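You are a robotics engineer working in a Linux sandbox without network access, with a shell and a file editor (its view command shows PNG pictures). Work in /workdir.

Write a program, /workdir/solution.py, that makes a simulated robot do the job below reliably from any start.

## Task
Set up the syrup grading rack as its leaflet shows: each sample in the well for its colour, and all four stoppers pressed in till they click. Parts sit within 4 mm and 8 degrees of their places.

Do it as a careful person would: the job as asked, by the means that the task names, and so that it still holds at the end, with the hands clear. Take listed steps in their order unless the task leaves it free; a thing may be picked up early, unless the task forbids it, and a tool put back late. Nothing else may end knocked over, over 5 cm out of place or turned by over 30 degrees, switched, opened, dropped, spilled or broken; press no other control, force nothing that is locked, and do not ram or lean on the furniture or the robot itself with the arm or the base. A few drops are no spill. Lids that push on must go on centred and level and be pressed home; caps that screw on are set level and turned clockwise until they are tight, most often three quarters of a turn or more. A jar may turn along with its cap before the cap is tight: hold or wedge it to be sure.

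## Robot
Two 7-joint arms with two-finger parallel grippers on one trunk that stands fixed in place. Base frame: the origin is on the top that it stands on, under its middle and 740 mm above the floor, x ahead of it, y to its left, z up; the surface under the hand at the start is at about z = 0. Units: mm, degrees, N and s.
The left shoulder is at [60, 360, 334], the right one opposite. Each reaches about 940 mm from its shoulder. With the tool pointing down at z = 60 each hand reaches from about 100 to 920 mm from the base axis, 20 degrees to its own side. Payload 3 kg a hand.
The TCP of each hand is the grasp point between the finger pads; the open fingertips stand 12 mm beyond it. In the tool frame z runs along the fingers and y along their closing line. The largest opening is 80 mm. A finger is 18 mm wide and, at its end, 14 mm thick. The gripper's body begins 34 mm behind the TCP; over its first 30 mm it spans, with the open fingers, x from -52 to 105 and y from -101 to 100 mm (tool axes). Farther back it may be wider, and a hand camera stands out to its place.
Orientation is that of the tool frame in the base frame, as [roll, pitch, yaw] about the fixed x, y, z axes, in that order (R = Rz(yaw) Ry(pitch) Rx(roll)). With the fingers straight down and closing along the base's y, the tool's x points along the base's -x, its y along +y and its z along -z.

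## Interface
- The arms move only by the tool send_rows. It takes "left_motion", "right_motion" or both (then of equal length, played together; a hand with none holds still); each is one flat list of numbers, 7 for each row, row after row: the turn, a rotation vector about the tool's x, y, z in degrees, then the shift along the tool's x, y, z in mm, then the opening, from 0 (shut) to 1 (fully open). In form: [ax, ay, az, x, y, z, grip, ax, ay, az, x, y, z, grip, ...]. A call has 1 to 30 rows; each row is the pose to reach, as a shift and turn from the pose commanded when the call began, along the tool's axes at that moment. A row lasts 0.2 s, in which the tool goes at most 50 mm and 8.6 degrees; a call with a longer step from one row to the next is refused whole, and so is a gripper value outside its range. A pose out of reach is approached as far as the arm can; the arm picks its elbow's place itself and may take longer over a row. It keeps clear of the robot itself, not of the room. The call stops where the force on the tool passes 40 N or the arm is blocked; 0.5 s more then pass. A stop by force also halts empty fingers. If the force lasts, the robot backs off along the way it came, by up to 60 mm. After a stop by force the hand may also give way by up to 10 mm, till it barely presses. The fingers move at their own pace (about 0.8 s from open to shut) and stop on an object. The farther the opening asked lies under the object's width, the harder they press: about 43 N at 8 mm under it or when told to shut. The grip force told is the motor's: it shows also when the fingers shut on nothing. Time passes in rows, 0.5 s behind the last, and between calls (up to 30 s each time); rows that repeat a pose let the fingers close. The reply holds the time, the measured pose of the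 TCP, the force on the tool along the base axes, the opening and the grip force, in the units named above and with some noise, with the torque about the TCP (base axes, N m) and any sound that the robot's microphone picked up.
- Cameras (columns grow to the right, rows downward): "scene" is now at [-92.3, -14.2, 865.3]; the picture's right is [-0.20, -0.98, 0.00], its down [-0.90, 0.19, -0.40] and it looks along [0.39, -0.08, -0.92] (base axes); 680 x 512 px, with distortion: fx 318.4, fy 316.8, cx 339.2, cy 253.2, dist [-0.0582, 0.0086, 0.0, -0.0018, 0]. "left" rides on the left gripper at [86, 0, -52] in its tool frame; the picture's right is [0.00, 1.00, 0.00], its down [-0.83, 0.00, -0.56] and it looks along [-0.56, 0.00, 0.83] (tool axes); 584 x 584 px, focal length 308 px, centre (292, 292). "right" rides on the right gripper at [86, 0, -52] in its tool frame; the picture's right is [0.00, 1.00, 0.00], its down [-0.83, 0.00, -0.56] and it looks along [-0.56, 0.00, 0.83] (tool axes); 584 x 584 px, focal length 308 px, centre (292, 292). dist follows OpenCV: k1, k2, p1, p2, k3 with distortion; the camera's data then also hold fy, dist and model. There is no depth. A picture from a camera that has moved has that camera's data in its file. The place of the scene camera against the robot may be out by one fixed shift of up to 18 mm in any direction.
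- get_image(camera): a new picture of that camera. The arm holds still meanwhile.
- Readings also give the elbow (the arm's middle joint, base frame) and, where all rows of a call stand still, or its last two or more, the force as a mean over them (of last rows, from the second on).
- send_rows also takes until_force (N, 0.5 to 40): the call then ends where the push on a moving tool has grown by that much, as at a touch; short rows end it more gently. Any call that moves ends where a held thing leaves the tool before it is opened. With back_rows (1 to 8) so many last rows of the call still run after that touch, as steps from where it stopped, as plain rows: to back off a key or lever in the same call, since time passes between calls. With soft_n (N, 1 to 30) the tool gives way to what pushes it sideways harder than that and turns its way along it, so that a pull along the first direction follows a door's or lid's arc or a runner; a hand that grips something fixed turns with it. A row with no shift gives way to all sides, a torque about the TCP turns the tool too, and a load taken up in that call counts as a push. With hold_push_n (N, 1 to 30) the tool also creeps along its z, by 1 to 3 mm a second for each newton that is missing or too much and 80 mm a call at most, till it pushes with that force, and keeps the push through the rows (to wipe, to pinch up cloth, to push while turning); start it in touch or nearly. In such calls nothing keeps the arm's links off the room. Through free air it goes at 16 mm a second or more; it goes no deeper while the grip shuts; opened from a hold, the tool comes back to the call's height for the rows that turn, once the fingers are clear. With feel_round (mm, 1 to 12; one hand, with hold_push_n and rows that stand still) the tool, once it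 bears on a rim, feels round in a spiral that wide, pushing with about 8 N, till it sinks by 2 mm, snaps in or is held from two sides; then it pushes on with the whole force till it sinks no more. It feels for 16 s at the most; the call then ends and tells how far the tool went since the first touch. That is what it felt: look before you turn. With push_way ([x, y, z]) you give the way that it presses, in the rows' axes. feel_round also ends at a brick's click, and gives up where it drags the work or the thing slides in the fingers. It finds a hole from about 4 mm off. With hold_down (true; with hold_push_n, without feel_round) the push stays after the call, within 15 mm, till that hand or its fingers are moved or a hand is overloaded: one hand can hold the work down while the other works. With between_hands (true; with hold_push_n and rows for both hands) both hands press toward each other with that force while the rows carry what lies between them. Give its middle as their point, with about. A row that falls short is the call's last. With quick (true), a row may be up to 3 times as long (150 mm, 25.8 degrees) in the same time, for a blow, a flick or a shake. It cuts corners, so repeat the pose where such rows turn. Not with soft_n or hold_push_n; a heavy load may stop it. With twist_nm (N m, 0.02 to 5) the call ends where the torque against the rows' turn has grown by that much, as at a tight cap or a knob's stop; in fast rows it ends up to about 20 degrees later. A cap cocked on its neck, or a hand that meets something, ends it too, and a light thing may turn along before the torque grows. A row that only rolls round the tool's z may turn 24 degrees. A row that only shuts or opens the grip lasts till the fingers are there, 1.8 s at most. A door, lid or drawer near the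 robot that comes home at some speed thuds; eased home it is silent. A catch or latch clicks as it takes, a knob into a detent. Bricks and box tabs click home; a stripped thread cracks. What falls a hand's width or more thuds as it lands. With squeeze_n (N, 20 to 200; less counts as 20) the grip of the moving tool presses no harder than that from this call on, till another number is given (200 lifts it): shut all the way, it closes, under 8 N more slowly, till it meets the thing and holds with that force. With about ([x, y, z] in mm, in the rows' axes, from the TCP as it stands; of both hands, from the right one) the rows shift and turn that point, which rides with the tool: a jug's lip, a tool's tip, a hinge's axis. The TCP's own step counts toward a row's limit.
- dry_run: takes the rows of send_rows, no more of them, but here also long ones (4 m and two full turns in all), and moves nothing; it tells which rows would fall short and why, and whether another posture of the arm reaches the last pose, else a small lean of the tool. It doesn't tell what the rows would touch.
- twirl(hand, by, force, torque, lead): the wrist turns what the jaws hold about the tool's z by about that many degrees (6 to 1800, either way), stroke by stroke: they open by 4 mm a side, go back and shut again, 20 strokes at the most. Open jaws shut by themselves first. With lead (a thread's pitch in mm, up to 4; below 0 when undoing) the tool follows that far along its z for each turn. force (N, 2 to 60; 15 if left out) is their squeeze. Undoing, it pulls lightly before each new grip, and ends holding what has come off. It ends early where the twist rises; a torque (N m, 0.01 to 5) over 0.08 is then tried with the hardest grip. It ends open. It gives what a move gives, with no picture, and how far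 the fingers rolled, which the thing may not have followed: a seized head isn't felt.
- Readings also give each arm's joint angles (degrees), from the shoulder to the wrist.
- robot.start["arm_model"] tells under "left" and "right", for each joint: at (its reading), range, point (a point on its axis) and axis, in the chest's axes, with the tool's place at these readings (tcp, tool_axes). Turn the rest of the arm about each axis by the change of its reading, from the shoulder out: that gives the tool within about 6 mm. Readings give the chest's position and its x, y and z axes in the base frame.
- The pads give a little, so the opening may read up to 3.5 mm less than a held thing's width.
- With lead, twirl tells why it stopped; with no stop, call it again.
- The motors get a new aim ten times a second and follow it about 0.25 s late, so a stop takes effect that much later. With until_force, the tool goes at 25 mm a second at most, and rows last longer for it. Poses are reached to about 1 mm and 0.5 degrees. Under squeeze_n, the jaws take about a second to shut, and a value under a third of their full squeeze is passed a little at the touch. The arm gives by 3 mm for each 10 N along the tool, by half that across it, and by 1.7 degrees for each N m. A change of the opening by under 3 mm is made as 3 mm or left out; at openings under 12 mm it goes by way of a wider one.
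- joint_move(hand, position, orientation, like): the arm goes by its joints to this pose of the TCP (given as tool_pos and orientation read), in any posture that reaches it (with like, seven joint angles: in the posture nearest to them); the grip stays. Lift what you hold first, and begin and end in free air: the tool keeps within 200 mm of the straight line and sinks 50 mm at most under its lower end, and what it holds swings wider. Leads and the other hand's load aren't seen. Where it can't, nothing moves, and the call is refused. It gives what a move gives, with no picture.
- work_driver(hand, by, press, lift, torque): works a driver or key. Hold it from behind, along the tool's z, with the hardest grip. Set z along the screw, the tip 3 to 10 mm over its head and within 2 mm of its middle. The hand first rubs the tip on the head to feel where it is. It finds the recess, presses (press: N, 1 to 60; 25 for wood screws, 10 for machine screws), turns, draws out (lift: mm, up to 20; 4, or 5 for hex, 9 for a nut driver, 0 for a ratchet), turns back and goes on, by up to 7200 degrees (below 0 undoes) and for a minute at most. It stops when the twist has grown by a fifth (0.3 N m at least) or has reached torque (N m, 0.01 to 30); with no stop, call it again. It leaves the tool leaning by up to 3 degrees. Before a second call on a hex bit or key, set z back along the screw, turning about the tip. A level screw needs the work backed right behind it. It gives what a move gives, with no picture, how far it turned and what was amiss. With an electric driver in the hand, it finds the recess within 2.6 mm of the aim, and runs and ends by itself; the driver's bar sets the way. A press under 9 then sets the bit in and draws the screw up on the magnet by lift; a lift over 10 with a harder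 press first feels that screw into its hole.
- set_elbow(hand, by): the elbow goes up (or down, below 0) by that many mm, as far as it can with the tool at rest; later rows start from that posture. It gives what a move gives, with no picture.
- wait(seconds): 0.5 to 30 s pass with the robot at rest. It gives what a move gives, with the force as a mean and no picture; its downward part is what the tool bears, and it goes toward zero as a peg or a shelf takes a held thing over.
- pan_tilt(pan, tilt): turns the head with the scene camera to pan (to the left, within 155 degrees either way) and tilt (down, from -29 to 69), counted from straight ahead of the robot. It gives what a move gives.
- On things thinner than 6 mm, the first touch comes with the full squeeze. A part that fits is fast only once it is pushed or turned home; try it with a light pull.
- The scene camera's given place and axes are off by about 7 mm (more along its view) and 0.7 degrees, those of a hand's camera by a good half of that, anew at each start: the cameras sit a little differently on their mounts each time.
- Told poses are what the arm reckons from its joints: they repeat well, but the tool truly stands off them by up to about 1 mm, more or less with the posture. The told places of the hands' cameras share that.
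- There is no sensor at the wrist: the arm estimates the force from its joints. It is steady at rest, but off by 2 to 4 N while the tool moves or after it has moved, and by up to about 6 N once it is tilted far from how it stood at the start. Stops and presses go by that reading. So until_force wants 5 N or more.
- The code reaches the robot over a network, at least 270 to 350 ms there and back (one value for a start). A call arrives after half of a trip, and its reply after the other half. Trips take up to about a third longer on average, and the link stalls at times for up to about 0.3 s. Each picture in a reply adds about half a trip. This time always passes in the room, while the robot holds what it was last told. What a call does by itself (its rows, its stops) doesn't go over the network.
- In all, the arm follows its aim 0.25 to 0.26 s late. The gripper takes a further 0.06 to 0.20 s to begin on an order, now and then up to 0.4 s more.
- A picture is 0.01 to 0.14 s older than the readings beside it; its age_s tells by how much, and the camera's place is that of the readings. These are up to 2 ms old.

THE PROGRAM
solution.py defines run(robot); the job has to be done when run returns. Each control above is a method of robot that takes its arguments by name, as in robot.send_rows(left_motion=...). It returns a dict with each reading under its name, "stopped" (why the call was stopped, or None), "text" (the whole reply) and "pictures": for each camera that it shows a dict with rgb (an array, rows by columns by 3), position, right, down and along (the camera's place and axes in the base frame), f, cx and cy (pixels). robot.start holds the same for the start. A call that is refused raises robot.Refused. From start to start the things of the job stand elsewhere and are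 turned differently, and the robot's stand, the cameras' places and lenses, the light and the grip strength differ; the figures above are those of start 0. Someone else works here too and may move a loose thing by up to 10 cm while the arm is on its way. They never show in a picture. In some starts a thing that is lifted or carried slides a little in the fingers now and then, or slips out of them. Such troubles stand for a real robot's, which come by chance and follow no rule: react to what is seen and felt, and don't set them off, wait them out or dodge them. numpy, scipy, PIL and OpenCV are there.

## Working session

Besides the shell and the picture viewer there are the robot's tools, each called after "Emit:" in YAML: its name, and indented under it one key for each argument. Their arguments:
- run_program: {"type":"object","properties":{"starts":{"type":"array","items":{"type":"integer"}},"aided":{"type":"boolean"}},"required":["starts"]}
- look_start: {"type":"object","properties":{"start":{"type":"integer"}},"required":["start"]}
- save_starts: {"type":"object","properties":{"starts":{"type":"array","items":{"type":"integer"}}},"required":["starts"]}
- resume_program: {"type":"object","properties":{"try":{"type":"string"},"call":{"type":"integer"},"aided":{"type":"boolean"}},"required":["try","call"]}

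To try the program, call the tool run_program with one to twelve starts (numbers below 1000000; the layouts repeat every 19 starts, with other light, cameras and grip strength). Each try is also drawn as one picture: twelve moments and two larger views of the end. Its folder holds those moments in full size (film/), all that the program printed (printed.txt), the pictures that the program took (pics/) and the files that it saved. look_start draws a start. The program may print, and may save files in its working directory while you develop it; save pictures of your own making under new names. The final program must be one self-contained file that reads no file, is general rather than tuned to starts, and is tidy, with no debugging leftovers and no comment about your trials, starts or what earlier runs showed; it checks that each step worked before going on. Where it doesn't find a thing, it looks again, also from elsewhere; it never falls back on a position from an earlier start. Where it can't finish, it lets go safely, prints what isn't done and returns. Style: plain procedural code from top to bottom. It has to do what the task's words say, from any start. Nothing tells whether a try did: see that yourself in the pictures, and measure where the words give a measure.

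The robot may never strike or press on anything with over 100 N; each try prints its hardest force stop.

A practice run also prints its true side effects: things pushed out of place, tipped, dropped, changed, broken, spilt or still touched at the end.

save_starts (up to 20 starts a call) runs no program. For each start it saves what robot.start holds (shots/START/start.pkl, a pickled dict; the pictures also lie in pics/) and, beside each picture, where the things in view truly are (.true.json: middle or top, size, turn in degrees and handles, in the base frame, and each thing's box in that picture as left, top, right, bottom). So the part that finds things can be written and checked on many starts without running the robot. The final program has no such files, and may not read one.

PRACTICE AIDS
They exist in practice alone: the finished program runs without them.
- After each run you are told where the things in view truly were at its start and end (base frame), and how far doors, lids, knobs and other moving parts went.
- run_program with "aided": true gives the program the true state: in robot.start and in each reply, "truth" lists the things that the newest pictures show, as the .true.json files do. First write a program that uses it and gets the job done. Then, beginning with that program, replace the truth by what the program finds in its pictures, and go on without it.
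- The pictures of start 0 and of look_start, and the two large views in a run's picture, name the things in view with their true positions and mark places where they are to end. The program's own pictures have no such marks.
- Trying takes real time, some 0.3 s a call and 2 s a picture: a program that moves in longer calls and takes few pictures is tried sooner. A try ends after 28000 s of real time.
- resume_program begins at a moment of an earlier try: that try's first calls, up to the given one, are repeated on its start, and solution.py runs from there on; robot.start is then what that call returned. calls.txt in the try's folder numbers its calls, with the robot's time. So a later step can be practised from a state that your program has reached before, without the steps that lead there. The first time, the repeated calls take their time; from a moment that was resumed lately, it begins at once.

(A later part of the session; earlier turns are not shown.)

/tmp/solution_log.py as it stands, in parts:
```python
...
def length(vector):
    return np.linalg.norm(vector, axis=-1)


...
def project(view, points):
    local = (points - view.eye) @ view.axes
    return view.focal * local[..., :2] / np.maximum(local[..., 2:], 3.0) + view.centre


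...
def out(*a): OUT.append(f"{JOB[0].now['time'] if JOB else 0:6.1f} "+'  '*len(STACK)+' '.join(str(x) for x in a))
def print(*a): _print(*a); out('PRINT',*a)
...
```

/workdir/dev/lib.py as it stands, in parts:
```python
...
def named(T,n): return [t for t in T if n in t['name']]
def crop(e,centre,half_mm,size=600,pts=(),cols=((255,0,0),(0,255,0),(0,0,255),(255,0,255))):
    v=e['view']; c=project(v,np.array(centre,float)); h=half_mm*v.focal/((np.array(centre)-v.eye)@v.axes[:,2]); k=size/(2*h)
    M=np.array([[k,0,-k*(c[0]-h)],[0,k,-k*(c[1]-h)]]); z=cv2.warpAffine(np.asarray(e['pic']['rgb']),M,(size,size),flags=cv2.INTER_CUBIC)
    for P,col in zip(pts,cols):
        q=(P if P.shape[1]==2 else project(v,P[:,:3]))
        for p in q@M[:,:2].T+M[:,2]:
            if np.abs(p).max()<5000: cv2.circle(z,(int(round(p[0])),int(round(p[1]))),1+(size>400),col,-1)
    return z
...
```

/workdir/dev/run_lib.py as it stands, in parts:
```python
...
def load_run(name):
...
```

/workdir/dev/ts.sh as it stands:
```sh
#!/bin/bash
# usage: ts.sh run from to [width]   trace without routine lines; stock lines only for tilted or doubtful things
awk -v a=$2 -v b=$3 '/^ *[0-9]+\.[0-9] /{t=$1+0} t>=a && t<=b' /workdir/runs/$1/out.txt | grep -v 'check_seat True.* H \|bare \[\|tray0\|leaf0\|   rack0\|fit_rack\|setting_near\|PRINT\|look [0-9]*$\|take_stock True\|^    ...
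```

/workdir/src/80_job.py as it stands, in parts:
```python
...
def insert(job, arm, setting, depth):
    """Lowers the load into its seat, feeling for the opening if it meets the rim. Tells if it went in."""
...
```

Emit:
run_program:
  starts: [114,116,117,118,119,121,122,127,128,130]
  aided: true

```text
start 114: the program ran to its end; ended at 1227 s after 478 calls; force stops 0; side effects: none; picture: runs/028_start114/film.png
truly, at the start (base frame, mm): grading rack middle [356.0, -76.0, 20.0], turned -85.0 degrees; golden syrup sample middle [389.0, 160.0, 43.0], turned -129.0 degrees; amber syrup sample middle [117.0, 190.0, 37.0], turned -129.0 degrees; dark syrup sample middle [342.0, 262.0, 43.0], turned -13.0 degrees; very dark syrup sample middle [283.0, 163.0, 43.0], turned -95.0 degrees; hydrometer middle [349.0, -365.0, 72.0], turned -93.0 degrees; backing plate middle [414.0, -369.0, 51.0], turned -93.0 degrees; stopper middle [231.0, -210.0, 12.0], turned -139.0 degrees; stopper middle [199.0, -292.0, 12.0], turned 153.0 degrees; stopper middle [296.0, -416.0, 18.0], turned 41.0 degrees; syrup grading leaflet middle [590.0, -174.0, 133.0], turned -89.0 degrees; sample tray middle [331.0, 187.0, 6.0], turned -86.0 degrees; stopper tray middle [346.0, -365.0, 15.0], turned -93.0 degrees
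truly, at the end (base frame, mm): grading rack middle [356.0, -76.0, 20.0], turned -85.0 degrees; golden syrup sample middle [335.0, 28.0, 53.0], turned -85.0 degrees; amber syrup sample middle [340.0, -26.0, 53.0], turned -175.0 degrees; dark syrup sample middle [345.0, -82.0, 53.0], turned 5.0 degrees; very dark syrup sample middle [350.0, -136.0, 53.0], turned -85.0 degrees; hydrometer middle [354.0, -188.0, 82.0], turned -95.0 degrees; backing plate middle [378.0, -51.0, 61.0], turned -85.0 degrees; stopper middle [340.0, -26.0, 91.0], turned -145.0 degrees; stopper middle [345.0, -82.0, 91.0], turned 163.0 degrees; stopper middle [350.0, -136.0, 91.0], turned 88.0 degrees; stopper middle [335.0, 28.0, 91.0], turned 35.0 degrees; syrup grading leaflet middle [590.0, -174.0, 133.0], turned -89.0 degrees; stopper tray middle [346.0, -365.0, 15.0], turned -93.0 degrees; sample tray middle [331.0, 187.0, 6.0], turned -86.0 degrees
the stopper of the very dark sample: the right arm didn't get to [ 181. -363.   85.  -20.   54.] (None)
looking for another place: the right arm has no way to [ 231. -117.   67.  180.   50.]
looking for another place: the right arm has no way to [189. -86.  67. -60.  50.]
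looking for another place: the stopper doesn't get down at [ 181. -363.]
the stopper of the very dark sample: neither hand gets at the stopper at [ 173. -361.   16.]
the stopper of the very dark sample: neither hand gets at the stopper at [ 173. -361.   16.]
the stopper of the very dark sample: neither hand gets at the stopper at [ 173. -361.   16.]
the rack is set up

start 116: the program ran to its end; ended at 948 s after 457 calls; force stops 0; side effects: none; picture: runs/028_start116/film.png
truly, at the start (base frame, mm): grading rack middle [325.0, 144.0, 20.0], turned -133.0 degrees; golden syrup sample middle [400.0, 342.0, 43.0], turned 147.0 degrees; amber syrup sample middle [283.0, 415.0, 43.0], turned -179.0 degrees; dark syrup sample middle [402.0, 407.0, 43.0], turned -53.0 degrees; very dark syrup sample middle [333.0, 338.0, 43.0], turned 11.0 degrees; hydrometer middle [333.0, -150.0, 72.0], turned -90.0 degrees; backing plate middle [398.0, -150.0, 51.0], turned -90.0 degrees; stopper middle [301.0, -18.0, 12.0], turned -132.0 degrees; stopper middle [267.0, -204.0, 18.0], turned -33.0 degrees; stopper middle [128.0, -221.0, 12.0], turned -77.0 degrees; stopper middle [167.0, -114.0, 12.0], turned 9.0 degrees; syrup grading leaflet middle [581.0, 125.0, 133.0], turned -93.0 degrees; stopper tray middle [330.0, -150.0, 15.0], turned -90.0 degrees; green t-shirt middle [410.0, 612.0, 32.0], its own corners (two of the hem, then the upper outer ends) [[405.0, 691.0, 1.0], [413.0, 619.0, 1.0], [311.0, 563.0, 1.0], [486.0, 666.0, 1.0]], the middle of its top edge [387.0, 528.0, 5.0], 21% lying open; sample tray middle [330.0, 395.0, 6.0], turned -90.0 degrees
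truly, at the end (base frame, mm): grading rack middle [325.0, 144.0, 20.0], turned -133.0 degrees; golden syrup sample middle [389.0, 228.0, 53.0], turned 136.0 degrees; amber syrup sample middle [351.0, 187.0, 53.0], turned 137.0 degrees; dark syrup sample middle [314.0, 148.0, 53.0], turned -133.0 degrees; very dark syrup sample middle [274.0, 108.0, 53.0], turned -44.0 degrees; hydrometer middle [240.0, 71.0, 82.0], turned -89.0 degrees; backing plate middle [360.0, 141.0, 61.0], turned -134.0 degrees; stopper middle [274.0, 108.0, 91.0], turned 50.0 degrees; stopper middle [389.0, 228.0, 91.0], turned -31.0 degrees; stopper middle [314.0, 148.0, 91.0], turned -86.0 degrees; stopper middle [351.0, 187.0, 91.0], turned -1.0 degrees; syrup grading leaflet middle [581.0, 125.0, 133.0], turned -93.0 degrees; stopper tray middle [330.0, -150.0, 15.0], turned -90.0 degrees; sample tray middle [330.0, 395.0, 6.0], turned -90.0 degrees
the stopper of the golden sample: the fingers didn't get hold of the stopper
the rack is set up

start 117: the program ran to its end; ended at 1109 s after 590 calls; force stops 0; side effects: none; picture: runs/028_start117/film.png
truly, at the start (base frame, mm): grading rack middle [327.0, 74.0, 20.0], turned -125.0 degrees; golden syrup sample middle [412.0, 266.0, 43.0], turned 57.0 degrees; amber syrup sample middle [285.0, 410.0, 43.0], turned 80.0 degrees; dark syrup sample middle [337.0, 359.0, 43.0], turned -89.0 degrees; very dark syrup sample middle [344.0, 418.0, 43.0], turned 112.0 degrees; hydrometer middle [345.0, -215.0, 72.0], turned -89.0 degrees; backing plate middle [408.0, -214.0, 51.0], turned -89.0 degrees; stopper middle [321.0, -129.0, 18.0], turned -167.0 degrees; stopper middle [209.0, -247.0, 12.0], turned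 84.0 degrees; stopper middle [257.0, -225.0, 18.0], turned -106.0 degrees; stopper middle [197.0, -187.0, 12.0], turned -96.0 degrees; syrup grading leaflet middle [589.0, 96.0, 133.0], turned -92.0 degrees; sample tray middle [348.0, 345.0, 6.0], turned -94.0 degrees; green t-shirt middle [409.0, 562.0, 32.0], its own corners (two of the hem, then the upper outer ends) [[405.0, 641.0, 1.0], [413.0, 569.0, 1.0], [311.0, 513.0, 1.0], [486.0, 617.0, 1.0]], the middle of its top edge [387.0, 478.0, 5.0], 21% lying open; stopper tray middle [342.0, -215.0, 15.0], turned -89.0 degrees
truly, at the end (base frame, mm): grading rack middle [327.0, 74.0, 20.0], turned -125.0 degrees; golden syrup sample middle [378.0, 166.0, 53.0], turned 56.0 degrees; amber syrup sample middle [346.0, 120.0, 53.0], turned 55.0 degrees; dark syrup sample middle [314.0, 75.0, 53.0], turned -125.0 degrees; very dark syrup sample middle [284.0, 31.0, 53.0], turned 55.0 degrees; hydrometer middle [307.0, -134.0, 15.0], turned -155.0 degrees; backing plate middle [362.0, 77.0, 61.0], turned 55.0 degrees; stopper middle [378.0, 166.0, 91.0], turned -166.0 degrees; stopper middle [284.0, 31.0, 91.0], turned 76.0 degrees; stopper middle [346.0, 120.0, 91.0], turned -116.0 degrees; stopper middle [314.0, 75.0, 91.0], turned -101.0 degrees; syrup grading leaflet middle [589.0, 96.0, 133.0], turned -92.0 degrees; sample tray middle [348.0, 345.0, 6.0], turned -94.0 degrees
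the hydrometer: the left arm didn't get to [ 253.  -11.  174. -125.    0.] (stopped in row 4 (left hand): the held thing left the tool; the commanded pose is now the measured one)
the hydrometer: neither hand gets at the hydrometer at [ 336. -194.   14.]
the hydrometer: neither hand gets at the hydrometer at [ 336. -194.   14.]
the hydrometer: neither hand gets at the hydrometer at [ 336. -194.   14.]
the backing plate: the plate isn't home
the hydrometer: neither hand gets at the hydrometer at [ 334. -194.   12.]
the hydrometer: neither hand gets at the hydrometer at [ 334. -194.   12.]
the hydrometer: neither hand gets at the hydrometer at [ 334. -194.   13.]
the hydrometer: neither hand gets at the hydrometer at [ 334. -194.   14.]
not done: the hydrometer

start 118: the program ran to its end; ended at 612 s after 326 calls; force stops 0; side effects: none; picture: runs/028_start118/film.png
truly, at the start (base frame, mm): grading rack middle [376.0, 86.0, 20.0], turned -87.0 degrees; golden syrup sample middle [357.0, 286.0, 43.0], turned -14.0 degrees; amber syrup sample middle [259.0, 378.0, 43.0], turned -163.0 degrees; dark syrup sample middle [340.0, 423.0, 43.0], turned -8.0 degrees; very dark syrup sample middle [285.0, 300.0, 43.0], turned -93.0 degrees; hydrometer middle [333.0, -200.0, 72.0], turned -90.0 degrees; backing plate middle [398.0, -200.0, 51.0], turned -90.0 degrees; stopper middle [277.0, -27.0, 12.0], turned -54.0 degrees; stopper middle [153.0, -238.0, 12.0], turned -61.0 degrees; stopper middle [205.0, -227.0, 12.0], turned -172.0 degrees; stopper middle [200.0, -275.0, 12.0], turned 25.0 degrees; syrup grading leaflet middle [580.0, 111.0, 133.0], turned -88.0 degrees; stopper tray middle [330.0, -200.0, 15.0], turned -90.0 degrees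; sample tray middle [330.0, 345.0, 6.0], turned -90.0 degrees
truly, at the end (base frame, mm): grading rack middle [376.0, 86.0, 20.0], turned -87.0 degrees; golden syrup sample middle [359.0, 191.0, 53.0], turned 4.0 degrees; amber syrup sample middle [360.0, 134.0, 53.0], turned 94.0 degrees; dark syrup sample middle [364.0, 79.0, 53.0], turned 3.0 degrees; very dark syrup sample middle [369.0, 24.0, 53.0], turned -87.0 degrees; hydrometer middle [370.0, -27.0, 82.0], turned -92.0 degrees; backing plate middle [402.0, 111.0, 61.0], turned -86.0 degrees; stopper middle [359.0, 191.0, 91.0], turned -49.0 degrees; stopper middle [369.0, 24.0, 91.0], turned -65.0 degrees; stopper middle [360.0, 134.0, 91.0], turned -164.0 degrees; stopper middle [364.0, 79.0, 91.0], turned 23.0 degrees; stopper tray middle [330.0, -200.0, 15.0], turned -90.0 degrees; syrup grading leaflet middle [580.0, 111.0, 133.0], turned -88.0 degrees
the rack is set up

start 119: the program ran to its end; ended at 927 s after 491 calls; force stops 0; side effects: none; picture: runs/028_start119/film.png
truly, at the start (base frame, mm): grading rack middle [314.0, -5.0, 20.0], turned 179.0 degrees; golden syrup sample middle [401.0, 254.0, 43.0], turned 131.0 degrees; amber syrup sample middle [260.0, 354.0, 43.0], turned 68.0 degrees; dark syrup sample middle [389.0, 316.0, 43.0], turned -153.0 degrees; very dark syrup sample middle [303.0, 266.0, 43.0], turned -121.0 degrees; hydrometer middle [331.0, -253.0, 72.0], turned -87.0 degrees; backing plate middle [394.0, -249.0, 51.0], turned -87.0 degrees; stopper middle [317.0, -168.0, 18.0], turned -20.0 degrees; stopper middle [202.0, -237.0, 10.0], turned 151.0 degrees; stopper middle [172.0, -286.0, 12.0], turned 112.0 degrees; stopper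 middle [241.0, -271.0, 18.0], turned -38.0 degrees; syrup grading leaflet middle [583.0, -4.0, 133.0], turned -91.0 degrees; stopper tray middle [328.0, -253.0, 15.0], turned -87.0 degrees; sample tray middle [330.0, 295.0, 6.0], turned -90.0 degrees; green t-shirt middle [409.0, 512.0, 32.0], its own corners (two of the hem, then the upper outer ends) [[405.0, 591.0, 1.0], [413.0, 519.0, 1.0], [311.0, 463.0, 1.0], [486.0, 567.0, 1.0]], the middle of its top edge [387.0, 428.0, 5.0], 21% lying open
truly, at the end (base frame, mm): grading rack middle [314.0, -5.0, 20.0], turned 179.0 degrees; golden syrup sample middle [418.0, 5.0, 53.0], turned 89.0 degrees; amber syrup sample middle [364.0, 6.0, 53.0], turned 89.0 degrees; dark syrup sample middle [310.0, 8.0, 53.0], turned -91.0 degrees; very dark syrup sample middle [253.0, 9.0, 53.0], turned -91.0 degrees; hydrometer middle [202.0, 8.0, 82.0], turned -86.0 degrees; backing plate middle [336.0, -30.0, 61.0], turned -1.0 degrees; stopper middle [418.0, 5.0, 91.0], turned -16.0 degrees; stopper middle [253.0, 9.0, 91.0], turned -102.0 degrees; stopper middle [310.0, 8.0, 91.0], turned 116.0 degrees; stopper middle [364.0, 6.0, 91.0], turned -37.0 degrees; stopper tray middle [318.0, -253.0, 15.0], turned -87.0 degrees; syrup grading leaflet middle [583.0, -4.0, 133.0], turned -91.0 degrees
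the backing plate: the left arm didn't get to [335. -75. 140.  -1.   0.] (stopped in row 4 (left hand): the held thing left the tool; the commanded pose is now the measured one)
the backing plate: the plate isn't home
the rack is set up

start 121: the program ran to its end; ended at 1396 s after 665 calls; force stops 0; side effects: none; picture: runs/028_start121/film.png
truly, at the start (base frame, mm): grading rack middle [309.0, -125.0, 20.0], turned -15.0 degrees; golden syrup sample middle [289.0, 42.0, 43.0], turned 128.0 degrees; amber syrup sample middle [186.0, 111.0, 37.0], turned 3.0 degrees; dark syrup sample middle [396.0, 152.0, 43.0], turned 93.0 degrees; very dark syrup sample middle [372.0, 95.0, 43.0], turned -112.0 degrees; hydrometer middle [335.0, -469.0, 72.0], turned -89.0 degrees; backing plate middle [398.0, -468.0, 51.0], turned -89.0 degrees; stopper middle [333.0, -412.0, 18.0], turned -75.0 degrees; stopper middle [299.0, -467.0, 18.0], turned 29.0 degrees; stopper middle [163.0, -480.0, 12.0], turned 125.0 degrees; stopper middle [244.0, -513.0, 18.0], turned -24.0 degrees; syrup grading leaflet middle [592.0, -212.0, 133.0], turned -88.0 degrees; sample tray middle [355.0, 86.0, 6.0], turned -89.0 degrees
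truly, at the end (base frame, mm): grading rack middle [309.0, -125.0, 20.0], turned -15.0 degrees; golden syrup sample middle [203.0, -110.0, 53.0], turned 165.0 degrees; amber syrup sample middle [257.0, -124.0, 53.0], turned -15.0 degrees; dark syrup sample middle [310.0, -137.0, 53.0], turned 166.0 degrees; very dark syrup sample middle [364.0, -151.0, 53.0], turned -105.0 degrees; hydrometer middle [415.0, -165.0, 82.0], turned -72.0 degrees; backing plate middle [310.0, 3.0, 14.0], turned -180.0 degrees; stopper middle [203.0, -110.0, 91.0], turned -81.0 degrees; stopper middle [257.0, -124.0, 91.0], turned -156.0 degrees; stopper middle [364.0, -151.0, 91.0], turned 140.0 degrees; stopper middle [310.0, -137.0, 91.0], turned 48.0 degrees; syrup grading leaflet middle [592.0, -212.0, 133.0], turned -88.0 degrees; sample tray middle [355.0, 86.0, 6.0], turned -89.0 degrees
the backing plate: the right arm didn't get to [305. -51. 140. -15.  -0.] (stopped in row 9 (right hand): the held thing left the tool; the commanded pose is now the measured one)
the backing plate: no plate for it is in sight
the backing plate: no plate for it is in sight
the backing plate: no plate for it is in sight
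the backing plate: no plate for it is in sight
the backing plate: no plate for it is in sight
not done: the backing plate

start 122: the program ran to its end; ended at 609 s after 322 calls; force stops 0; side effects: none; picture: runs/028_start122/film.png
truly, at the start (base frame, mm): grading rack middle [364.0, 27.0, 20.0], turned -77.0 degrees; golden syrup sample middle [370.0, 360.0, 43.0], turned 168.0 degrees; amber syrup sample middle [303.0, 287.0, 43.0], turned -30.0 degrees; dark syrup sample middle [374.0, 313.0, 43.0], turned -170.0 degrees; very dark syrup sample middle [304.0, 234.0, 43.0], turned 125.0 degrees; hydrometer middle [333.0, -250.0, 72.0], turned -90.0 degrees; backing plate middle [396.0, -250.0, 51.0], turned -90.0 degrees; stopper middle [245.0, -82.0, 12.0], turned 54.0 degrees; stopper middle [285.0, -248.0, 18.0], turned 68.0 degrees; stopper middle [164.0, -253.0, 12.0], turned 10.0 degrees; stopper middle [244.0, -317.0, 18.0], turned 174.0 degrees; syrup grading leaflet middle [568.0, 42.0, 133.0], turned -93.0 degrees; stopper tray middle [330.0, -250.0, 15.0], turned -90.0 degrees; sample tray middle [335.0, 299.0, 6.0], turned -89.0 degrees
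truly, at the end (base frame, mm): grading rack middle [364.0, 27.0, 20.0], turned -77.0 degrees; golden syrup sample middle [328.0, 127.0, 53.0], turned -167.0 degrees; amber syrup sample middle [340.0, 72.0, 53.0], turned 13.0 degrees; dark syrup sample middle [354.0, 19.0, 53.0], turned -167.0 degrees; very dark syrup sample middle [366.0, -35.0, 53.0], turned 103.0 degrees; hydrometer middle [377.0, -86.0, 82.0], turned -90.0 degrees; backing plate middle [387.0, 55.0, 61.0], turned -77.0 degrees; stopper middle [328.0, 127.0, 91.0], turned 42.0 degrees; stopper middle [340.0, 72.0, 91.0], turned 81.0 degrees; stopper middle [366.0, -35.0, 91.0], turned 9.0 degrees; stopper middle [354.0, 19.0, 91.0], turned -175.0 degrees; stopper tray middle [327.0, -250.0, 15.0], turned -90.0 degrees; syrup grading leaflet middle [568.0, 42.0, 133.0], turned -93.0 degrees
the rack is set up

start 127: the program ran to its end; ended at 828 s after 426 calls; force stops 0; side effects: none; picture: runs/028_start127/film.png
truly, at the start (base frame, mm): grading rack middle [307.0, 142.0, 20.0], turned -9.0 degrees; golden syrup sample middle [376.0, 361.0, 43.0], turned 127.0 degrees; amber syrup sample middle [264.0, 410.0, 43.0], turned -90.0 degrees; dark syrup sample middle [318.0, 411.0, 43.0], turned 23.0 degrees; very dark syrup sample middle [269.0, 296.0, 43.0], turned 60.0 degrees; hydrometer middle [333.0, -150.0, 72.0], turned -90.0 degrees; backing plate middle [396.0, -150.0, 51.0], turned -90.0 degrees; stopper middle [239.0, -13.0, 12.0], turned 155.0 degrees; stopper middle [188.0, -267.0, 12.0], turned 101.0 degrees; stopper middle [250.0, -126.0, 18.0], turned 39.0 degrees; stopper middle [209.0, -187.0, 11.0], turned 92.0 degrees; syrup grading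 leaflet middle [575.0, 140.0, 133.0], turned -88.0 degrees; sample tray middle [314.0, 371.0, 6.0], turned -83.0 degrees; green t-shirt middle [409.0, 612.0, 32.0], its own corners (two of the hem, then the upper outer ends) [[405.0, 691.0, 1.0], [413.0, 619.0, 1.0], [311.0, 563.0, 1.0], [486.0, 667.0, 1.0]], the middle of its top edge [387.0, 528.0, 5.0], 21% lying open
truly, at the end (base frame, mm): grading rack middle [307.0, 142.0, 20.0], turned -9.0 degrees; golden syrup sample middle [202.0, 147.0, 53.0], turned 172.0 degrees; amber syrup sample middle [257.0, 138.0, 53.0], turned -99.0 degrees; dark syrup sample middle [311.0, 130.0, 53.0], turned 81.0 degrees; very dark syrup sample middle [365.0, 120.0, 53.0], turned 81.0 degrees; hydrometer middle [416.0, 114.0, 82.0], turned -88.0 degrees; backing plate middle [288.0, 173.0, 61.0], turned 171.0 degrees; stopper middle [257.0, 138.0, 91.0], turned 167.0 degrees; stopper middle [311.0, 130.0, 91.0], turned 86.0 degrees; stopper middle [202.0, 147.0, 91.0], turned 4.0 degrees; stopper middle [365.0, 120.0, 91.0], turned 70.0 degrees; syrup grading leaflet middle [575.0, 140.0, 133.0], turned -88.0 degrees; sample tray middle [315.0, 371.0, 6.0], turned -83.0 degrees; stopper tray middle [327.0, -150.0, 15.0], turned -90.0 degrees
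the stopper of the very dark sample: the stopper has turned in the fingers
the rack is set up

start 128: the program ran to its end; ended at 904 s after 414 calls; force stops 0; side effects: none; picture: runs/028_start128/film.png
truly, at the start (base frame, mm): grading rack middle [328.0, -8.0, 20.0], turned -152.0 degrees; golden syrup sample middle [353.0, 236.0, 43.0], turned 152.0 degrees; amber syrup sample middle [273.0, 332.0, 43.0], turned 51.0 degrees; dark syrup sample middle [374.0, 317.0, 43.0], turned 147.0 degrees; very dark syrup sample middle [286.0, 233.0, 43.0], turned -148.0 degrees; hydrometer middle [333.0, -250.0, 72.0], turned -90.0 degrees; backing plate middle [396.0, -250.0, 51.0], turned -90.0 degrees; stopper middle [315.0, -185.0, 18.0], turned -37.0 degrees; stopper middle [190.0, -190.0, 15.0], turned -98.0 degrees; stopper middle [270.0, -276.0, 18.0], turned 180.0 degrees; stopper middle [164.0, -188.0, 12.0], turned 58.0 degrees; syrup grading leaflet middle [588.0, 14.0, 133.0], turned -92.0 degrees; stopper tray middle [330.0, -250.0, 15.0], turned -90.0 degrees; sample tray middle [328.0, 300.0, 6.0], turned -87.0 degrees; green t-shirt middle [409.0, 512.0, 32.0], its own corners (two of the hem, then the upper outer ends) [[405.0, 591.0, 1.0], [413.0, 519.0, 1.0], [311.0, 463.0, 1.0], [486.0, 567.0, 1.0]], the middle of its top edge [387.0, 428.0, 5.0], 21% lying open
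truly, at the end (base frame, mm): grading rack middle [328.0, -8.0, 20.0], turned -152.0 degrees; golden syrup sample middle [415.0, 52.0, 53.0], turned 117.0 degrees; amber syrup sample middle [366.0, 26.0, 53.0], turned 28.0 degrees; dark syrup sample middle [319.0, 0.0, 53.0], turned 118.0 degrees; very dark syrup sample middle [269.0, -24.0, 53.0], turned -153.0 degrees; hydrometer middle [223.0, -49.0, 82.0], turned -88.0 degrees; backing plate middle [362.0, -22.0, 61.0], turned 28.0 degrees; stopper middle [415.0, 52.0, 91.0], turned -36.0 degrees; stopper middle [269.0, -24.0, 91.0], turned 2.0 degrees; stopper middle [366.0, 26.0, 91.0], turned -176.0 degrees; stopper middle [319.0, 0.0, 91.0], turned 55.0 degrees; stopper tray middle [325.0, -250.0, 15.0], turned -90.0 degrees; syrup grading leaflet middle [588.0, 14.0, 133.0], turned -92.0 degrees
the rack is set up

start 130: the program ran to its end; ended at 2262 s after 1100 calls; force stops 0; side effects: none; picture: runs/028_start130/film.png
truly, at the start (base frame, mm): grading rack middle [319.0, -139.0, 20.0], turned -143.0 degrees; golden syrup sample middle [352.0, 23.0, 43.0], turned 142.0 degrees; amber syrup sample middle [147.0, 142.0, 37.0], turned 105.0 degrees; dark syrup sample middle [406.0, 97.0, 43.0], turned -170.0 degrees; very dark syrup sample middle [260.0, 74.0, 43.0], turned 128.0 degrees; hydrometer middle [339.0, -441.0, 72.0], turned -88.0 degrees; backing plate middle [404.0, -439.0, 51.0], turned -88.0 degrees; stopper middle [471.0, -341.0, 15.0], turned 119.0 degrees; stopper middle [275.0, -417.0, 18.0], turned -178.0 degrees; stopper middle [155.0, -410.0, 12.0], turned 154.0 degrees; stopper middle [189.0, -497.0, 12.0], turned -19.0 degrees; syrup grading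 leaflet middle [575.0, -200.0, 133.0], turned -89.0 degrees
truly, at the end (base frame, mm): grading rack middle [319.0, -139.0, 20.0], turned -143.0 degrees; golden syrup sample middle [395.0, -66.0, 53.0], turned 128.0 degrees; amber syrup sample middle [352.0, -99.0, 53.0], turned 128.0 degrees; dark syrup sample middle [308.0, -133.0, 53.0], turned -143.0 degrees; very dark syrup sample middle [264.0, -166.0, 53.0], turned 127.0 degrees; hydrometer middle [360.0, -313.0, 93.0], turned -61.0 degrees; backing plate middle [423.0, -294.0, 68.0], turned -71.0 degrees; stopper middle [308.0, -133.0, 91.0], turned -101.0 degrees; stopper middle [395.0, -66.0, 91.0], turned 175.0 degrees; stopper middle [264.0, -166.0, 91.0], turned 140.0 degrees; stopper middle [352.0, -99.0, 91.0], turned -25.0 degrees; green t-shirt middle [409.0, 312.0, 32.0], its own corners (two of the hem, then the upper outer ends) [[405.0, 391.0, 1.0], [413.0, 319.0, 1.0], [311.0, 263.0, 1.0], [486.0, 367.0, 1.0]], the middle of its top edge [387.0, 228.0, 5.0], 21% lying open; sample tray middle [330.0, 95.0, 6.0], turned -90.0 degrees
the stopper of the dark sample: the right arm has no way to [312. 137.  57. 120. -24.]
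looking for another place: the right arm has no way to [312. 137.  57. 120. -24.]
looking for another place: the right arm has no way to [312. 137.  57.  60. -24.]
looking for another place: the right arm has no way to [311. 138.  57.   0. -24.]
looking for another place: the right arm has no way to [187.  24.  57. 180. -24.]
looking for another place: the right arm has no way to [187. -27.  57. 180. -24.]
looking for another place: the right arm has no way to [186.  25.  57. 240. -24.]
the stopper of the dark sample: the fingers didn't get hold of the stopper
the stopper of the dark sample: the stopper isn't at [ 279. -465.    9.]
the stopper of the dark sample: the stopper isn't at [ 274. -360.   11.]
the stopper of the dark sample: the stopper isn't at [ 302. -350.   19.]
the stopper of the very dark sample: the fingers didn't get hold of the stopper
the hydrometer: the hydrometer isn't at [ 362. -310.   -2.]
the hydrometer: no hydrometer for it is in sight
the hydrometer: neither hand gets at the hydrometer at [400. -36.  13.]
the hydrometer: no hydrometer for it is in sight
the backing plate: the plate isn't at [ 421. -293.   17.]
the backing plate: no plate for it is in sight
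the backing plate: no plate for it is in sight
the backing plate: no plate for it is in sight
the hydrometer: no hydrometer for it is in sight
^^^^^^^^^^^^^^^^^^^^^^^^^^^^^^^^^^^^^^^^^^^
  File "solution.py", line 1387, in pictures_from
    bring_hand(job, arm, pose)
    ~~~~~~~~~~^^^^^^^^^^^^^^^^
  File "solution.py", line 536, in bring_hand
    follow(job, arm, poses)
    ~~~~~~^^^^^^^^^^^^^^^^^
  File "solution.py", line 392, in follow
    stopped = send(job, arm, list(part))
  File "solution.py", line 376, in send
    job.now = job.robot.send_rows(**rows_for(job, arm, poses), **options)
              ~~~~~~~~~~~~~~~~~~~^^^^^^^^^^^^^^^^^^^^^^^^^^^^^^^^^^^^^^^^
  File "solution.py", line 1996, in g
    if s.n>LIMIT[0]: raise RuntimeError('call limit')
                     ^^^^^^^^^^^^^^^^^^^^^^^^^^^^^^^^
RuntimeError: call limit
```

```bash
cd /workdir; T=$(grep "STEP ('stopper', 2" runs/028_start130/out.txt | head -1 | awk '{print int($1)}'); dev/ts.sh 028_start130 $T $((T+260)) 190 | grep -v "in put_down" | head -48
```

```text
 411.0 STEP ('stopper', 2) call 207
 411.0 plan_for stop2 [474.4 -340.3 11.6] t139 s0.71 err[0.2 0.7 0.4] t139 stoppe right sweep on_table c158 g[472.1 -317.3 18.9 0 -15 ] o80.0 s[312.5 137.2 26.8 120 -24 ]
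 460.9 relocate stop2 [473.9 -340.8 12 ] t138 s0.71 err[-0.4 0.3 0.7] t139 stoppe
 460.9 prepare right sweep on_table c152 g[471.6 -317.8 19.2 0 -15 ] o80.0 s[312.5 137.3 26.6 120 -24 ]
 472.1 take [471 -317.4 74.4 -0 -15 ] F[-0.5, -1.9, -1.7] w22.9 
 482.6 lower [471.8 -317.8 18.2 -0 -15 ] F[0.6, -1.5, 1.4] w22.6 : F
 stop0 [472.6 -318.1 12.2] t148 s0.72 err[-1 0.6 1.4] t149 stoppe
 517.8 STEP ('stopper', 2) call 251
 517.8 plan_for stop2 [472.6 -318.1 12.2] t148 s0.72 err[-1 0.6 1.4] t149 stoppe left sweep on_table c129 g[471.1 -318.1 19.3 -0 -10 ] o41.0 s[390 97 26.3 -120 -24 ]
 566.3 relocate stop2 [473.9 -318.2 11.3] t147 s0.72 err[0.2 0.6 0.4] t149 stoppe
 566.3 prepare left sweep on_table c132 g[472.3 -318.2 18.3 0 -10 ] o41.0 s[389.9 97.1 26.1 -120 -24 ]
 577.6 take [472.4 -317.3 72.6 -0.1 -9.9] F[0.3, 0.8, 0.5] w21.8 
 589.7 lower [389.1 97.3 24.1 -119.8 -24 ] F[-0.1, -0.5, 1.8] w21.8 : F
 stop0 [384.6 89 13 ] t180 s0.74 err[0.6 0 0 ] t180 stoppe
 629.0 STEP ('stopper', 2) call 296
 629.0 plan_for stop2 [384.6 89 13 ] t180 s0.74 err[0.6 0 0 ] t180 stoppe right coarse on_table c108 g[383.8 87.8 21.2 60 -12 ] o41.0 s[187.8 27.1 25.3 60 50 ]
 670.2 relocate stop2 [384.2 89 12.7] t180 s0.74 err[0.2 0 -0.3] t180 stoppe
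 670.2 prepare right fine on_table c105 g[382.8 86.6 21.5 60 -18 ] o41.0 s[188 27.5 26 60 50 ]
```

```bash
cd /workdir && ls runs/028_start130/film; python3 -c "
import cv2,glob,numpy as np
fs=sorted(glob.glob('/workdir/runs/028_start130/film/*.png'))
ims=[cv2.imread(fs[i]) for i in (4,6,11)]; print(ims[0].shape)
cv2.imwrite('/tmp/a.png',np.hstack([cv2.resize(i[60:400,150:600],(500,378)) for i in ims]))"
```

```text
00_0s.png
01_53s.png
02_119s.png
03_194s.png
04_306s.png
05_492s.png
06_820s.png
07_1024s.png
08_1260s.png
09_1557s.png
10_1916s.png
11_2262s.png
(400, 640, 3)
```

View /tmp/a.png

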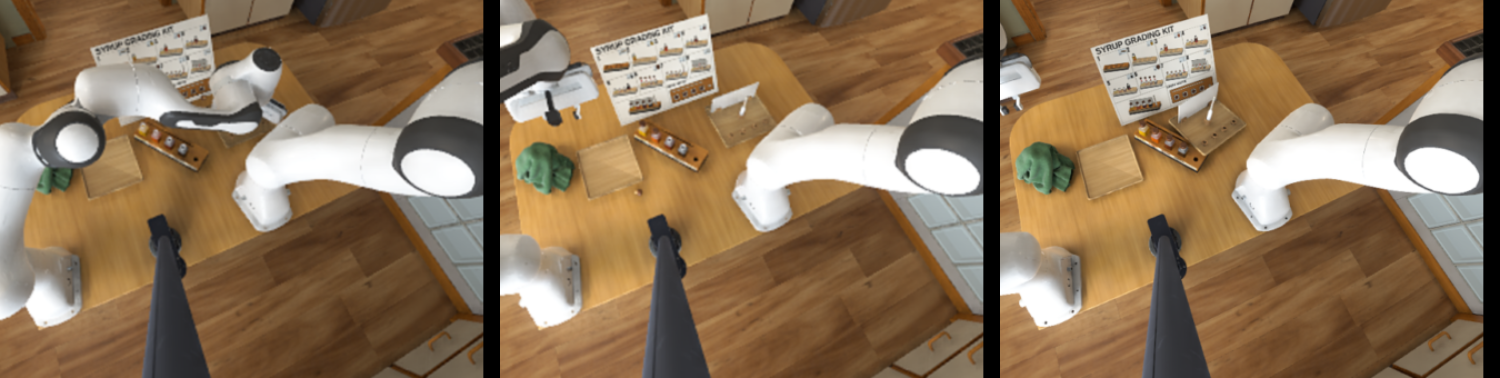

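```bash
cd /workdir && dev/ts.sh 028_start130 671 1420 175 | grep -v "in put_down\|prepare\|STEP" | head -64
```

```text
 681.2 take [382.8 86.1 76.4 60.1 -18 ] F[0.0, -0.1, -0.5] w21.5 
 690.0 lower [187.9 28.1 22.6 59.9 49.7] F[1.9, -2.2, 0.4] w21.5 : F
 stop0 [274.5 -360 10.4] t13 s0.43 err[-0.2 58 -12.5] t0 stoppe
 723.7 plan_for stop2 [274.5 -360 10.4] t13 s0.43 err[-0.2 58 -12.5] t0 stoppe left coarse in_rack c35 g[274.5 -360 16.8 -90 0 ] o41.0 s[307.7 -131.6 101.7 -82.6 -12.1]
 753.3 relocate stop2 [273.2 -365.2 10.2] t59 s0.43 err[-0.2 47.8 -10.4] t0 stoppe
 753.3 plan_for stop2 [273.2 -365.2 10.2] t59 s0.43 err[-0.2 47.8 -10.4] t0 stoppe left coarse in_rack c68 g[273.2 -365.2 15 -67.6 0 ] o32.0 s[307.6 -137.1 98 -82.6 58.8]
 773.2 relocate stop2 [273.2 -365 10.6] t55 s0.43 err[0.8 48.8 -10.3] t0 stoppe
 773.2 plan_for stop2 [273.2 -365 10.6] t55 s0.43 err[0.8 48.8 -10.3] t0 stoppe left coarse in_rack c50 g[272.3 -363.9 16.8 -50.8 -12 ] o41.0 s[310.1 -136.5 100.2 -52.6 43.1]
 794.1 relocate stop2 [273.4 -365.1 10.3] t48 s0.43 err[1 49.2 -11 ] t0 stoppe
 805.0 SETBACK in take the fingers didn't get hold of the stopper
 stop0 [278.7 -464.9 9.3] t9 s0.42 err[4.3 -47.3 -13.6] t0 stoppe
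 836.3 plan_for stop2 [278.7 -464.9 9.3] t9 s0.42 err[4.3 -47.3 -13.6] t0 stoppe right coarse in_rack c61 g[278.7 -469.8 19 -90 44 ] o41.0 s[311.4 -132.4 105.7 7.4 37.3]
 869.5 SETBACK in relocate the stopper isn't at [279 -465 9.]
 stop0 [273.9 -359.8 10.9] t11 s0.43 err[-0.9 58.2 -12 ] t0 stoppe
 902.8 plan_for stop2 [273.9 -359.8 10.9] t11 s0.43 err[-0.9 58.2 -12 ] t0 stoppe left coarse in_rack c42 g[273.9 -359.8 17.2 -270 0 ] o32.0 s[307 -131.9 101.8 -232.6 11.2]
 936.7 SETBACK in relocate the stopper isn't at [274 -360 11.]
 stop0 [415.7 -333.9 17.3] t90 s0.55 err[-55.5 2.1 2.3] t139 stoppe
 976.9 plan_for stop2 [415.7 -333.9 17.3] t90 s0.55 err[-55.5 2.1 2.3] t139 stoppe right sweep on_table c77 g[403.2 -331 24 97.5 30 ] o65.0 s[294.3 125.3 31 120 -24 ]
1024.2 relocate stop2 [415.3 -334.1 14 ] t65 s0.55 err[-57.4 2.7 -3.1] t139 stoppe
1040.0 take [403.2 -332.5 75 105.2 34.5] F[1.2, -0.5, -3.4] w31.8 
1051.8 lower [296.2 122.5 22.4 120.1 -24 ] F[-1.1, 0.9, -0.1] w0.0 
 plat0 [420.1 -290 14.5] t7 s0.41 err[2.6 5.5 -8.8] t12 backin
 hydr0 [361.6 -309 0.3] t3 s0.36 err[2.7 -0.8 -27.3] t14 hydrom
 stop0 [302.3 -350 18.8] t0 s0.41 err[27.3 67 -4.2] t0 stoppe
1087.6 plan_for stop2 [302.3 -350 18.8] t0 s0.41 err[27.3 67 -4.2] t0 stoppe left coarse in_rack c41 g[302.3 -350 28.3 -180 0 ] o41.0 s[307.8 -132.8 105 -172.6 -0 ]
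1120.8 SETBACK in relocate the stopper isn't at [302 -350 19.]
 plat0 [420.2 -289.9 14.6] t7 s0.41 err[2.7 5.6 -8.8] t12 backin
 hydr0 [362.6 -309.8 -2.8] t2 s0.34 err[3 -0.8 -30.4] t14 hydrom
 stop0 [196.8 17.9 12.8] t88 s0.39 err[-1.2 -12.1 1.7] t90 stoppe
1158.3 plan_for stop2 [196.8 17.9 12.8] t88 s0.39 err[-1.2 -12.1 1.7] t90 stoppe right coarse in_rack c55 g[201.1 21.2 19.2 37.3 51 ] o41.0 s[314.2 -132.5 101.1 187.4 -37.4]
1184.9 relocate stop2 [194.6 21 10.3] t92 s0.39 err[3.3 -1.8 -0.5] t90 stoppe
1184.9 plan_for stop2 [194.6 21 10.3] t92 s0.39 err[3.3 -1.8 -0.5] t90 stoppe right coarse on_table c52 g[194.6 21 15 236.7 0 ] o41.0 s[388.5 95.5 24.4 240 -24 ]
1209.8 relocate stop2 [191.2 23 11.8] t91 s0.39 err[-0.2 0.3 0.9] t90 stoppe
1220.6 take [190.9 23.5 69.7 238.2 0 ] F[-0.5, -1.1, -0.1] w21.5 
1228.7 lower [388.4 95 22.9 239.8 -24 ] F[1.2, -2.3, 1.2] w21.5 : F
 plat0 [420.5 -289.3 14.8] t7 s0.39 err[2.7 6.1 -8.6] t12 backin
 hydr0 [361.6 -308.8 -3 ] t3 s0.38 err[2.5 -0.7 -30.6] t14 hydrom
 stop0 [387.9 94.8 18.9] t61 s0.80 err[0.1 -0.5 0.4] t59 stoppe
1269.0 plan_for stop2 [387.9 94.8 18.9] t61 s0.80 err[0.1 -0.5 0.4] t59 stoppe left coarse in_rack c45 g[386 91.5 26.3 -120 33 ] o41.0 s[309 -128.2 102.5 -112.6 -27.5]
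1295.2 relocate stop2 [388.1 95.3 19.3] t59 s0.80 err[0.3 0 0.7] t59 stoppe
1305.8 take [385.6 91 81.5 -120.2 33.2] F[0.2, -1.1, -0.5] w21.5 
1309.9 look_at_load stop2 [308.1 -133 130.1] t0 s0.80 err[1.1 -0 0.1] t1 stoppe
1315.5 lower [309.3 -128.7 105 -113 -26.5] F[-1.2, -2.0, 2.6] w21.5 : F
1318.5 lower [310 -129.2 101.2 -113 -26.9] F[-3.1, 1.4, 19.6] w21.5 heard: snap
1322.1 plan_for stop3 [154.9 -410.7 16.5] t0 s0.68 err[-0.1 -0.7 -0.5] t0 stoppe right fine in_rack c78 g[160.3 -416.1 25.5 -45 57 ] o41.0 s[269 -170.7 104.5 -53.1 57 ]
1339.4 DRY right : row 8, 10 (row 8: the arm would meet the robot's body; short by 14.0 mm and 0.0 
1339.4 plan_for stop3 [154.9 -410.7 16.5] t0 s0.68 err[-0.1 -0.7 -0.5] t0 stoppe right fine in_rack c114 g[161.8 -413.2 28.7 -20 54 ] o41.0 s[271.7 -163.8 107.7 6.9 54 ]
1349.2 DRY right : row 8, 9 (row 8: the arm would meet the robot's body; short by 16.0 mm and 0.0 
1349.2 plan_for stop3 [154.9 -410.7 16.5] t0 s0.68 err[-0.1 -0.7 -0.5] t0 stoppe right fine in_rack c167 g[160.7 -415.6 28.5 -40 57 ] o41.0 s[269 -170.7 107.5 -53.1 57 ]
1381.8 relocate stop3 [154.4 -410.2 15.4] t0 s0.68 err[-0.6 -0.2 -1.6] t0 stoppe
1386.3 TAKESTOP None degrees)
right joints allow a turn about the tool's z of: [0.0, -10.0]
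chest position: [-0.1, 0.1, 334.1]
chest axes: [[1.0, 0.0, 0.0], [0.0, 1.0, 0.0], [0.0, 0.0, 1.0]]
head pan, tilt: [-22.5, 65.5]
1390.9 SETBACK in take the fingers didn't get hold of the stopper
```

```bash
cd /workdir && cat > /tmp/v.py <<'E'
import sys,re; sys.path.insert(0,'/workdir/dev')
from run_lib import *
ims=[]
for name,what,t0 in (('028_start121','backing',None),('028_start119','backing',None),('028_start117','hydrometer',None),('016_start21','backing',None)):
    job,L=load_run(name); txt=open(f'/workdir/runs/{name}/out.txt').read()
    t=float(re.search(r'\n *([\d.]+) .*(left the tool|slipped out)',txt)[1])
    E=[e for e in L if e['tag']=='survey' and e['now']['time']>t][:8]
    tr=[x for e in E for x in named(e['truth'],what)][0]; print(name,t,{k:v for k,v in tr.items() if k!='box'})
    c=np.array(tr['centre']); e=min(E,key=lambda e:length(project(e['view'],c)-[292,230]))
    ims.append(crop(e,c,190,380))
cv2.imwrite('/tmp/a.png',np.hstack(ims)[...,::-1])
E
python3 /tmp/v.py; grep -B3 -A1 "left the tool" runs/028_start1{17,19,21}/out.txt | grep "take \|SEND" | cut -c1-170
```

```text
028_start121 770.2 {'name': 'backing plate', 'centre': [310.0, 3.0, 14.0], 'size': [200.0, 4.0, 90.0], 'yaw': -180.0, 'tilt': 90, 'foot_top_z': [12.0, 16.0]}
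028_start119 729.1 {'name': 'backing plate', 'centre': [390.0, -277.0, 54.0], 'size': [200.0, 4.0, 90.0], 'yaw': -87.0, 'tilt': 5, 'foot_top_z': [6.0, 103.0]}
028_start117 526.7 {'name': 'hydrometer', 'centre': [309.0, -134.0, 15.0], 'size': [16.0, 16.0, 131.0], 'yaw': -154.0, 'tilt': 89, 'foot_top_z': [3.0, 27.0]}
016_start21 639.1 {'name': 'backing plate', 'centre': [359.0, 143.0, 61.0], 'size': [200.0, 4.0, 90.0], 'yaw': -133.0, 'tilt': 4, 'foot_top_z': [16.0, 106.0]}
runs/028_start117/out.txt- 526.7 take [ 344.1 -214.3  170.1 -125.2    0.1] F[-0.1, 2.0, 0.0] M[-0.12, -0.05, -0.09] w7.3 
runs/028_start117/out.txt: 526.7   SEND stopped in row 4 (left hand): the held thing left the tool; the commanded pose is now the measured one
runs/028_start119/out.txt- 729.1 take [ 391.9 -249.5  137.   -86.9    0. ] F[-1.1, 1.4, -1.5] M[0.02, -0.01, -0.13] w4.1 
runs/028_start119/out.txt: 729.1   SEND stopped in row 4 (left hand): the held thing left the tool; the commanded pose is now the measured one
runs/028_start121/out.txt- 765.1 take [ 396.9 -466.2  136.3   90.6    0.1] F[0.4, -2.7, -2.5] M[0.29, 0.03, -0.05] w3.2 
runs/028_start121/out.txt: 770.2   SEND stopped in row 9 (right hand): the held thing left the tool; the commanded pose is now the measured one
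```

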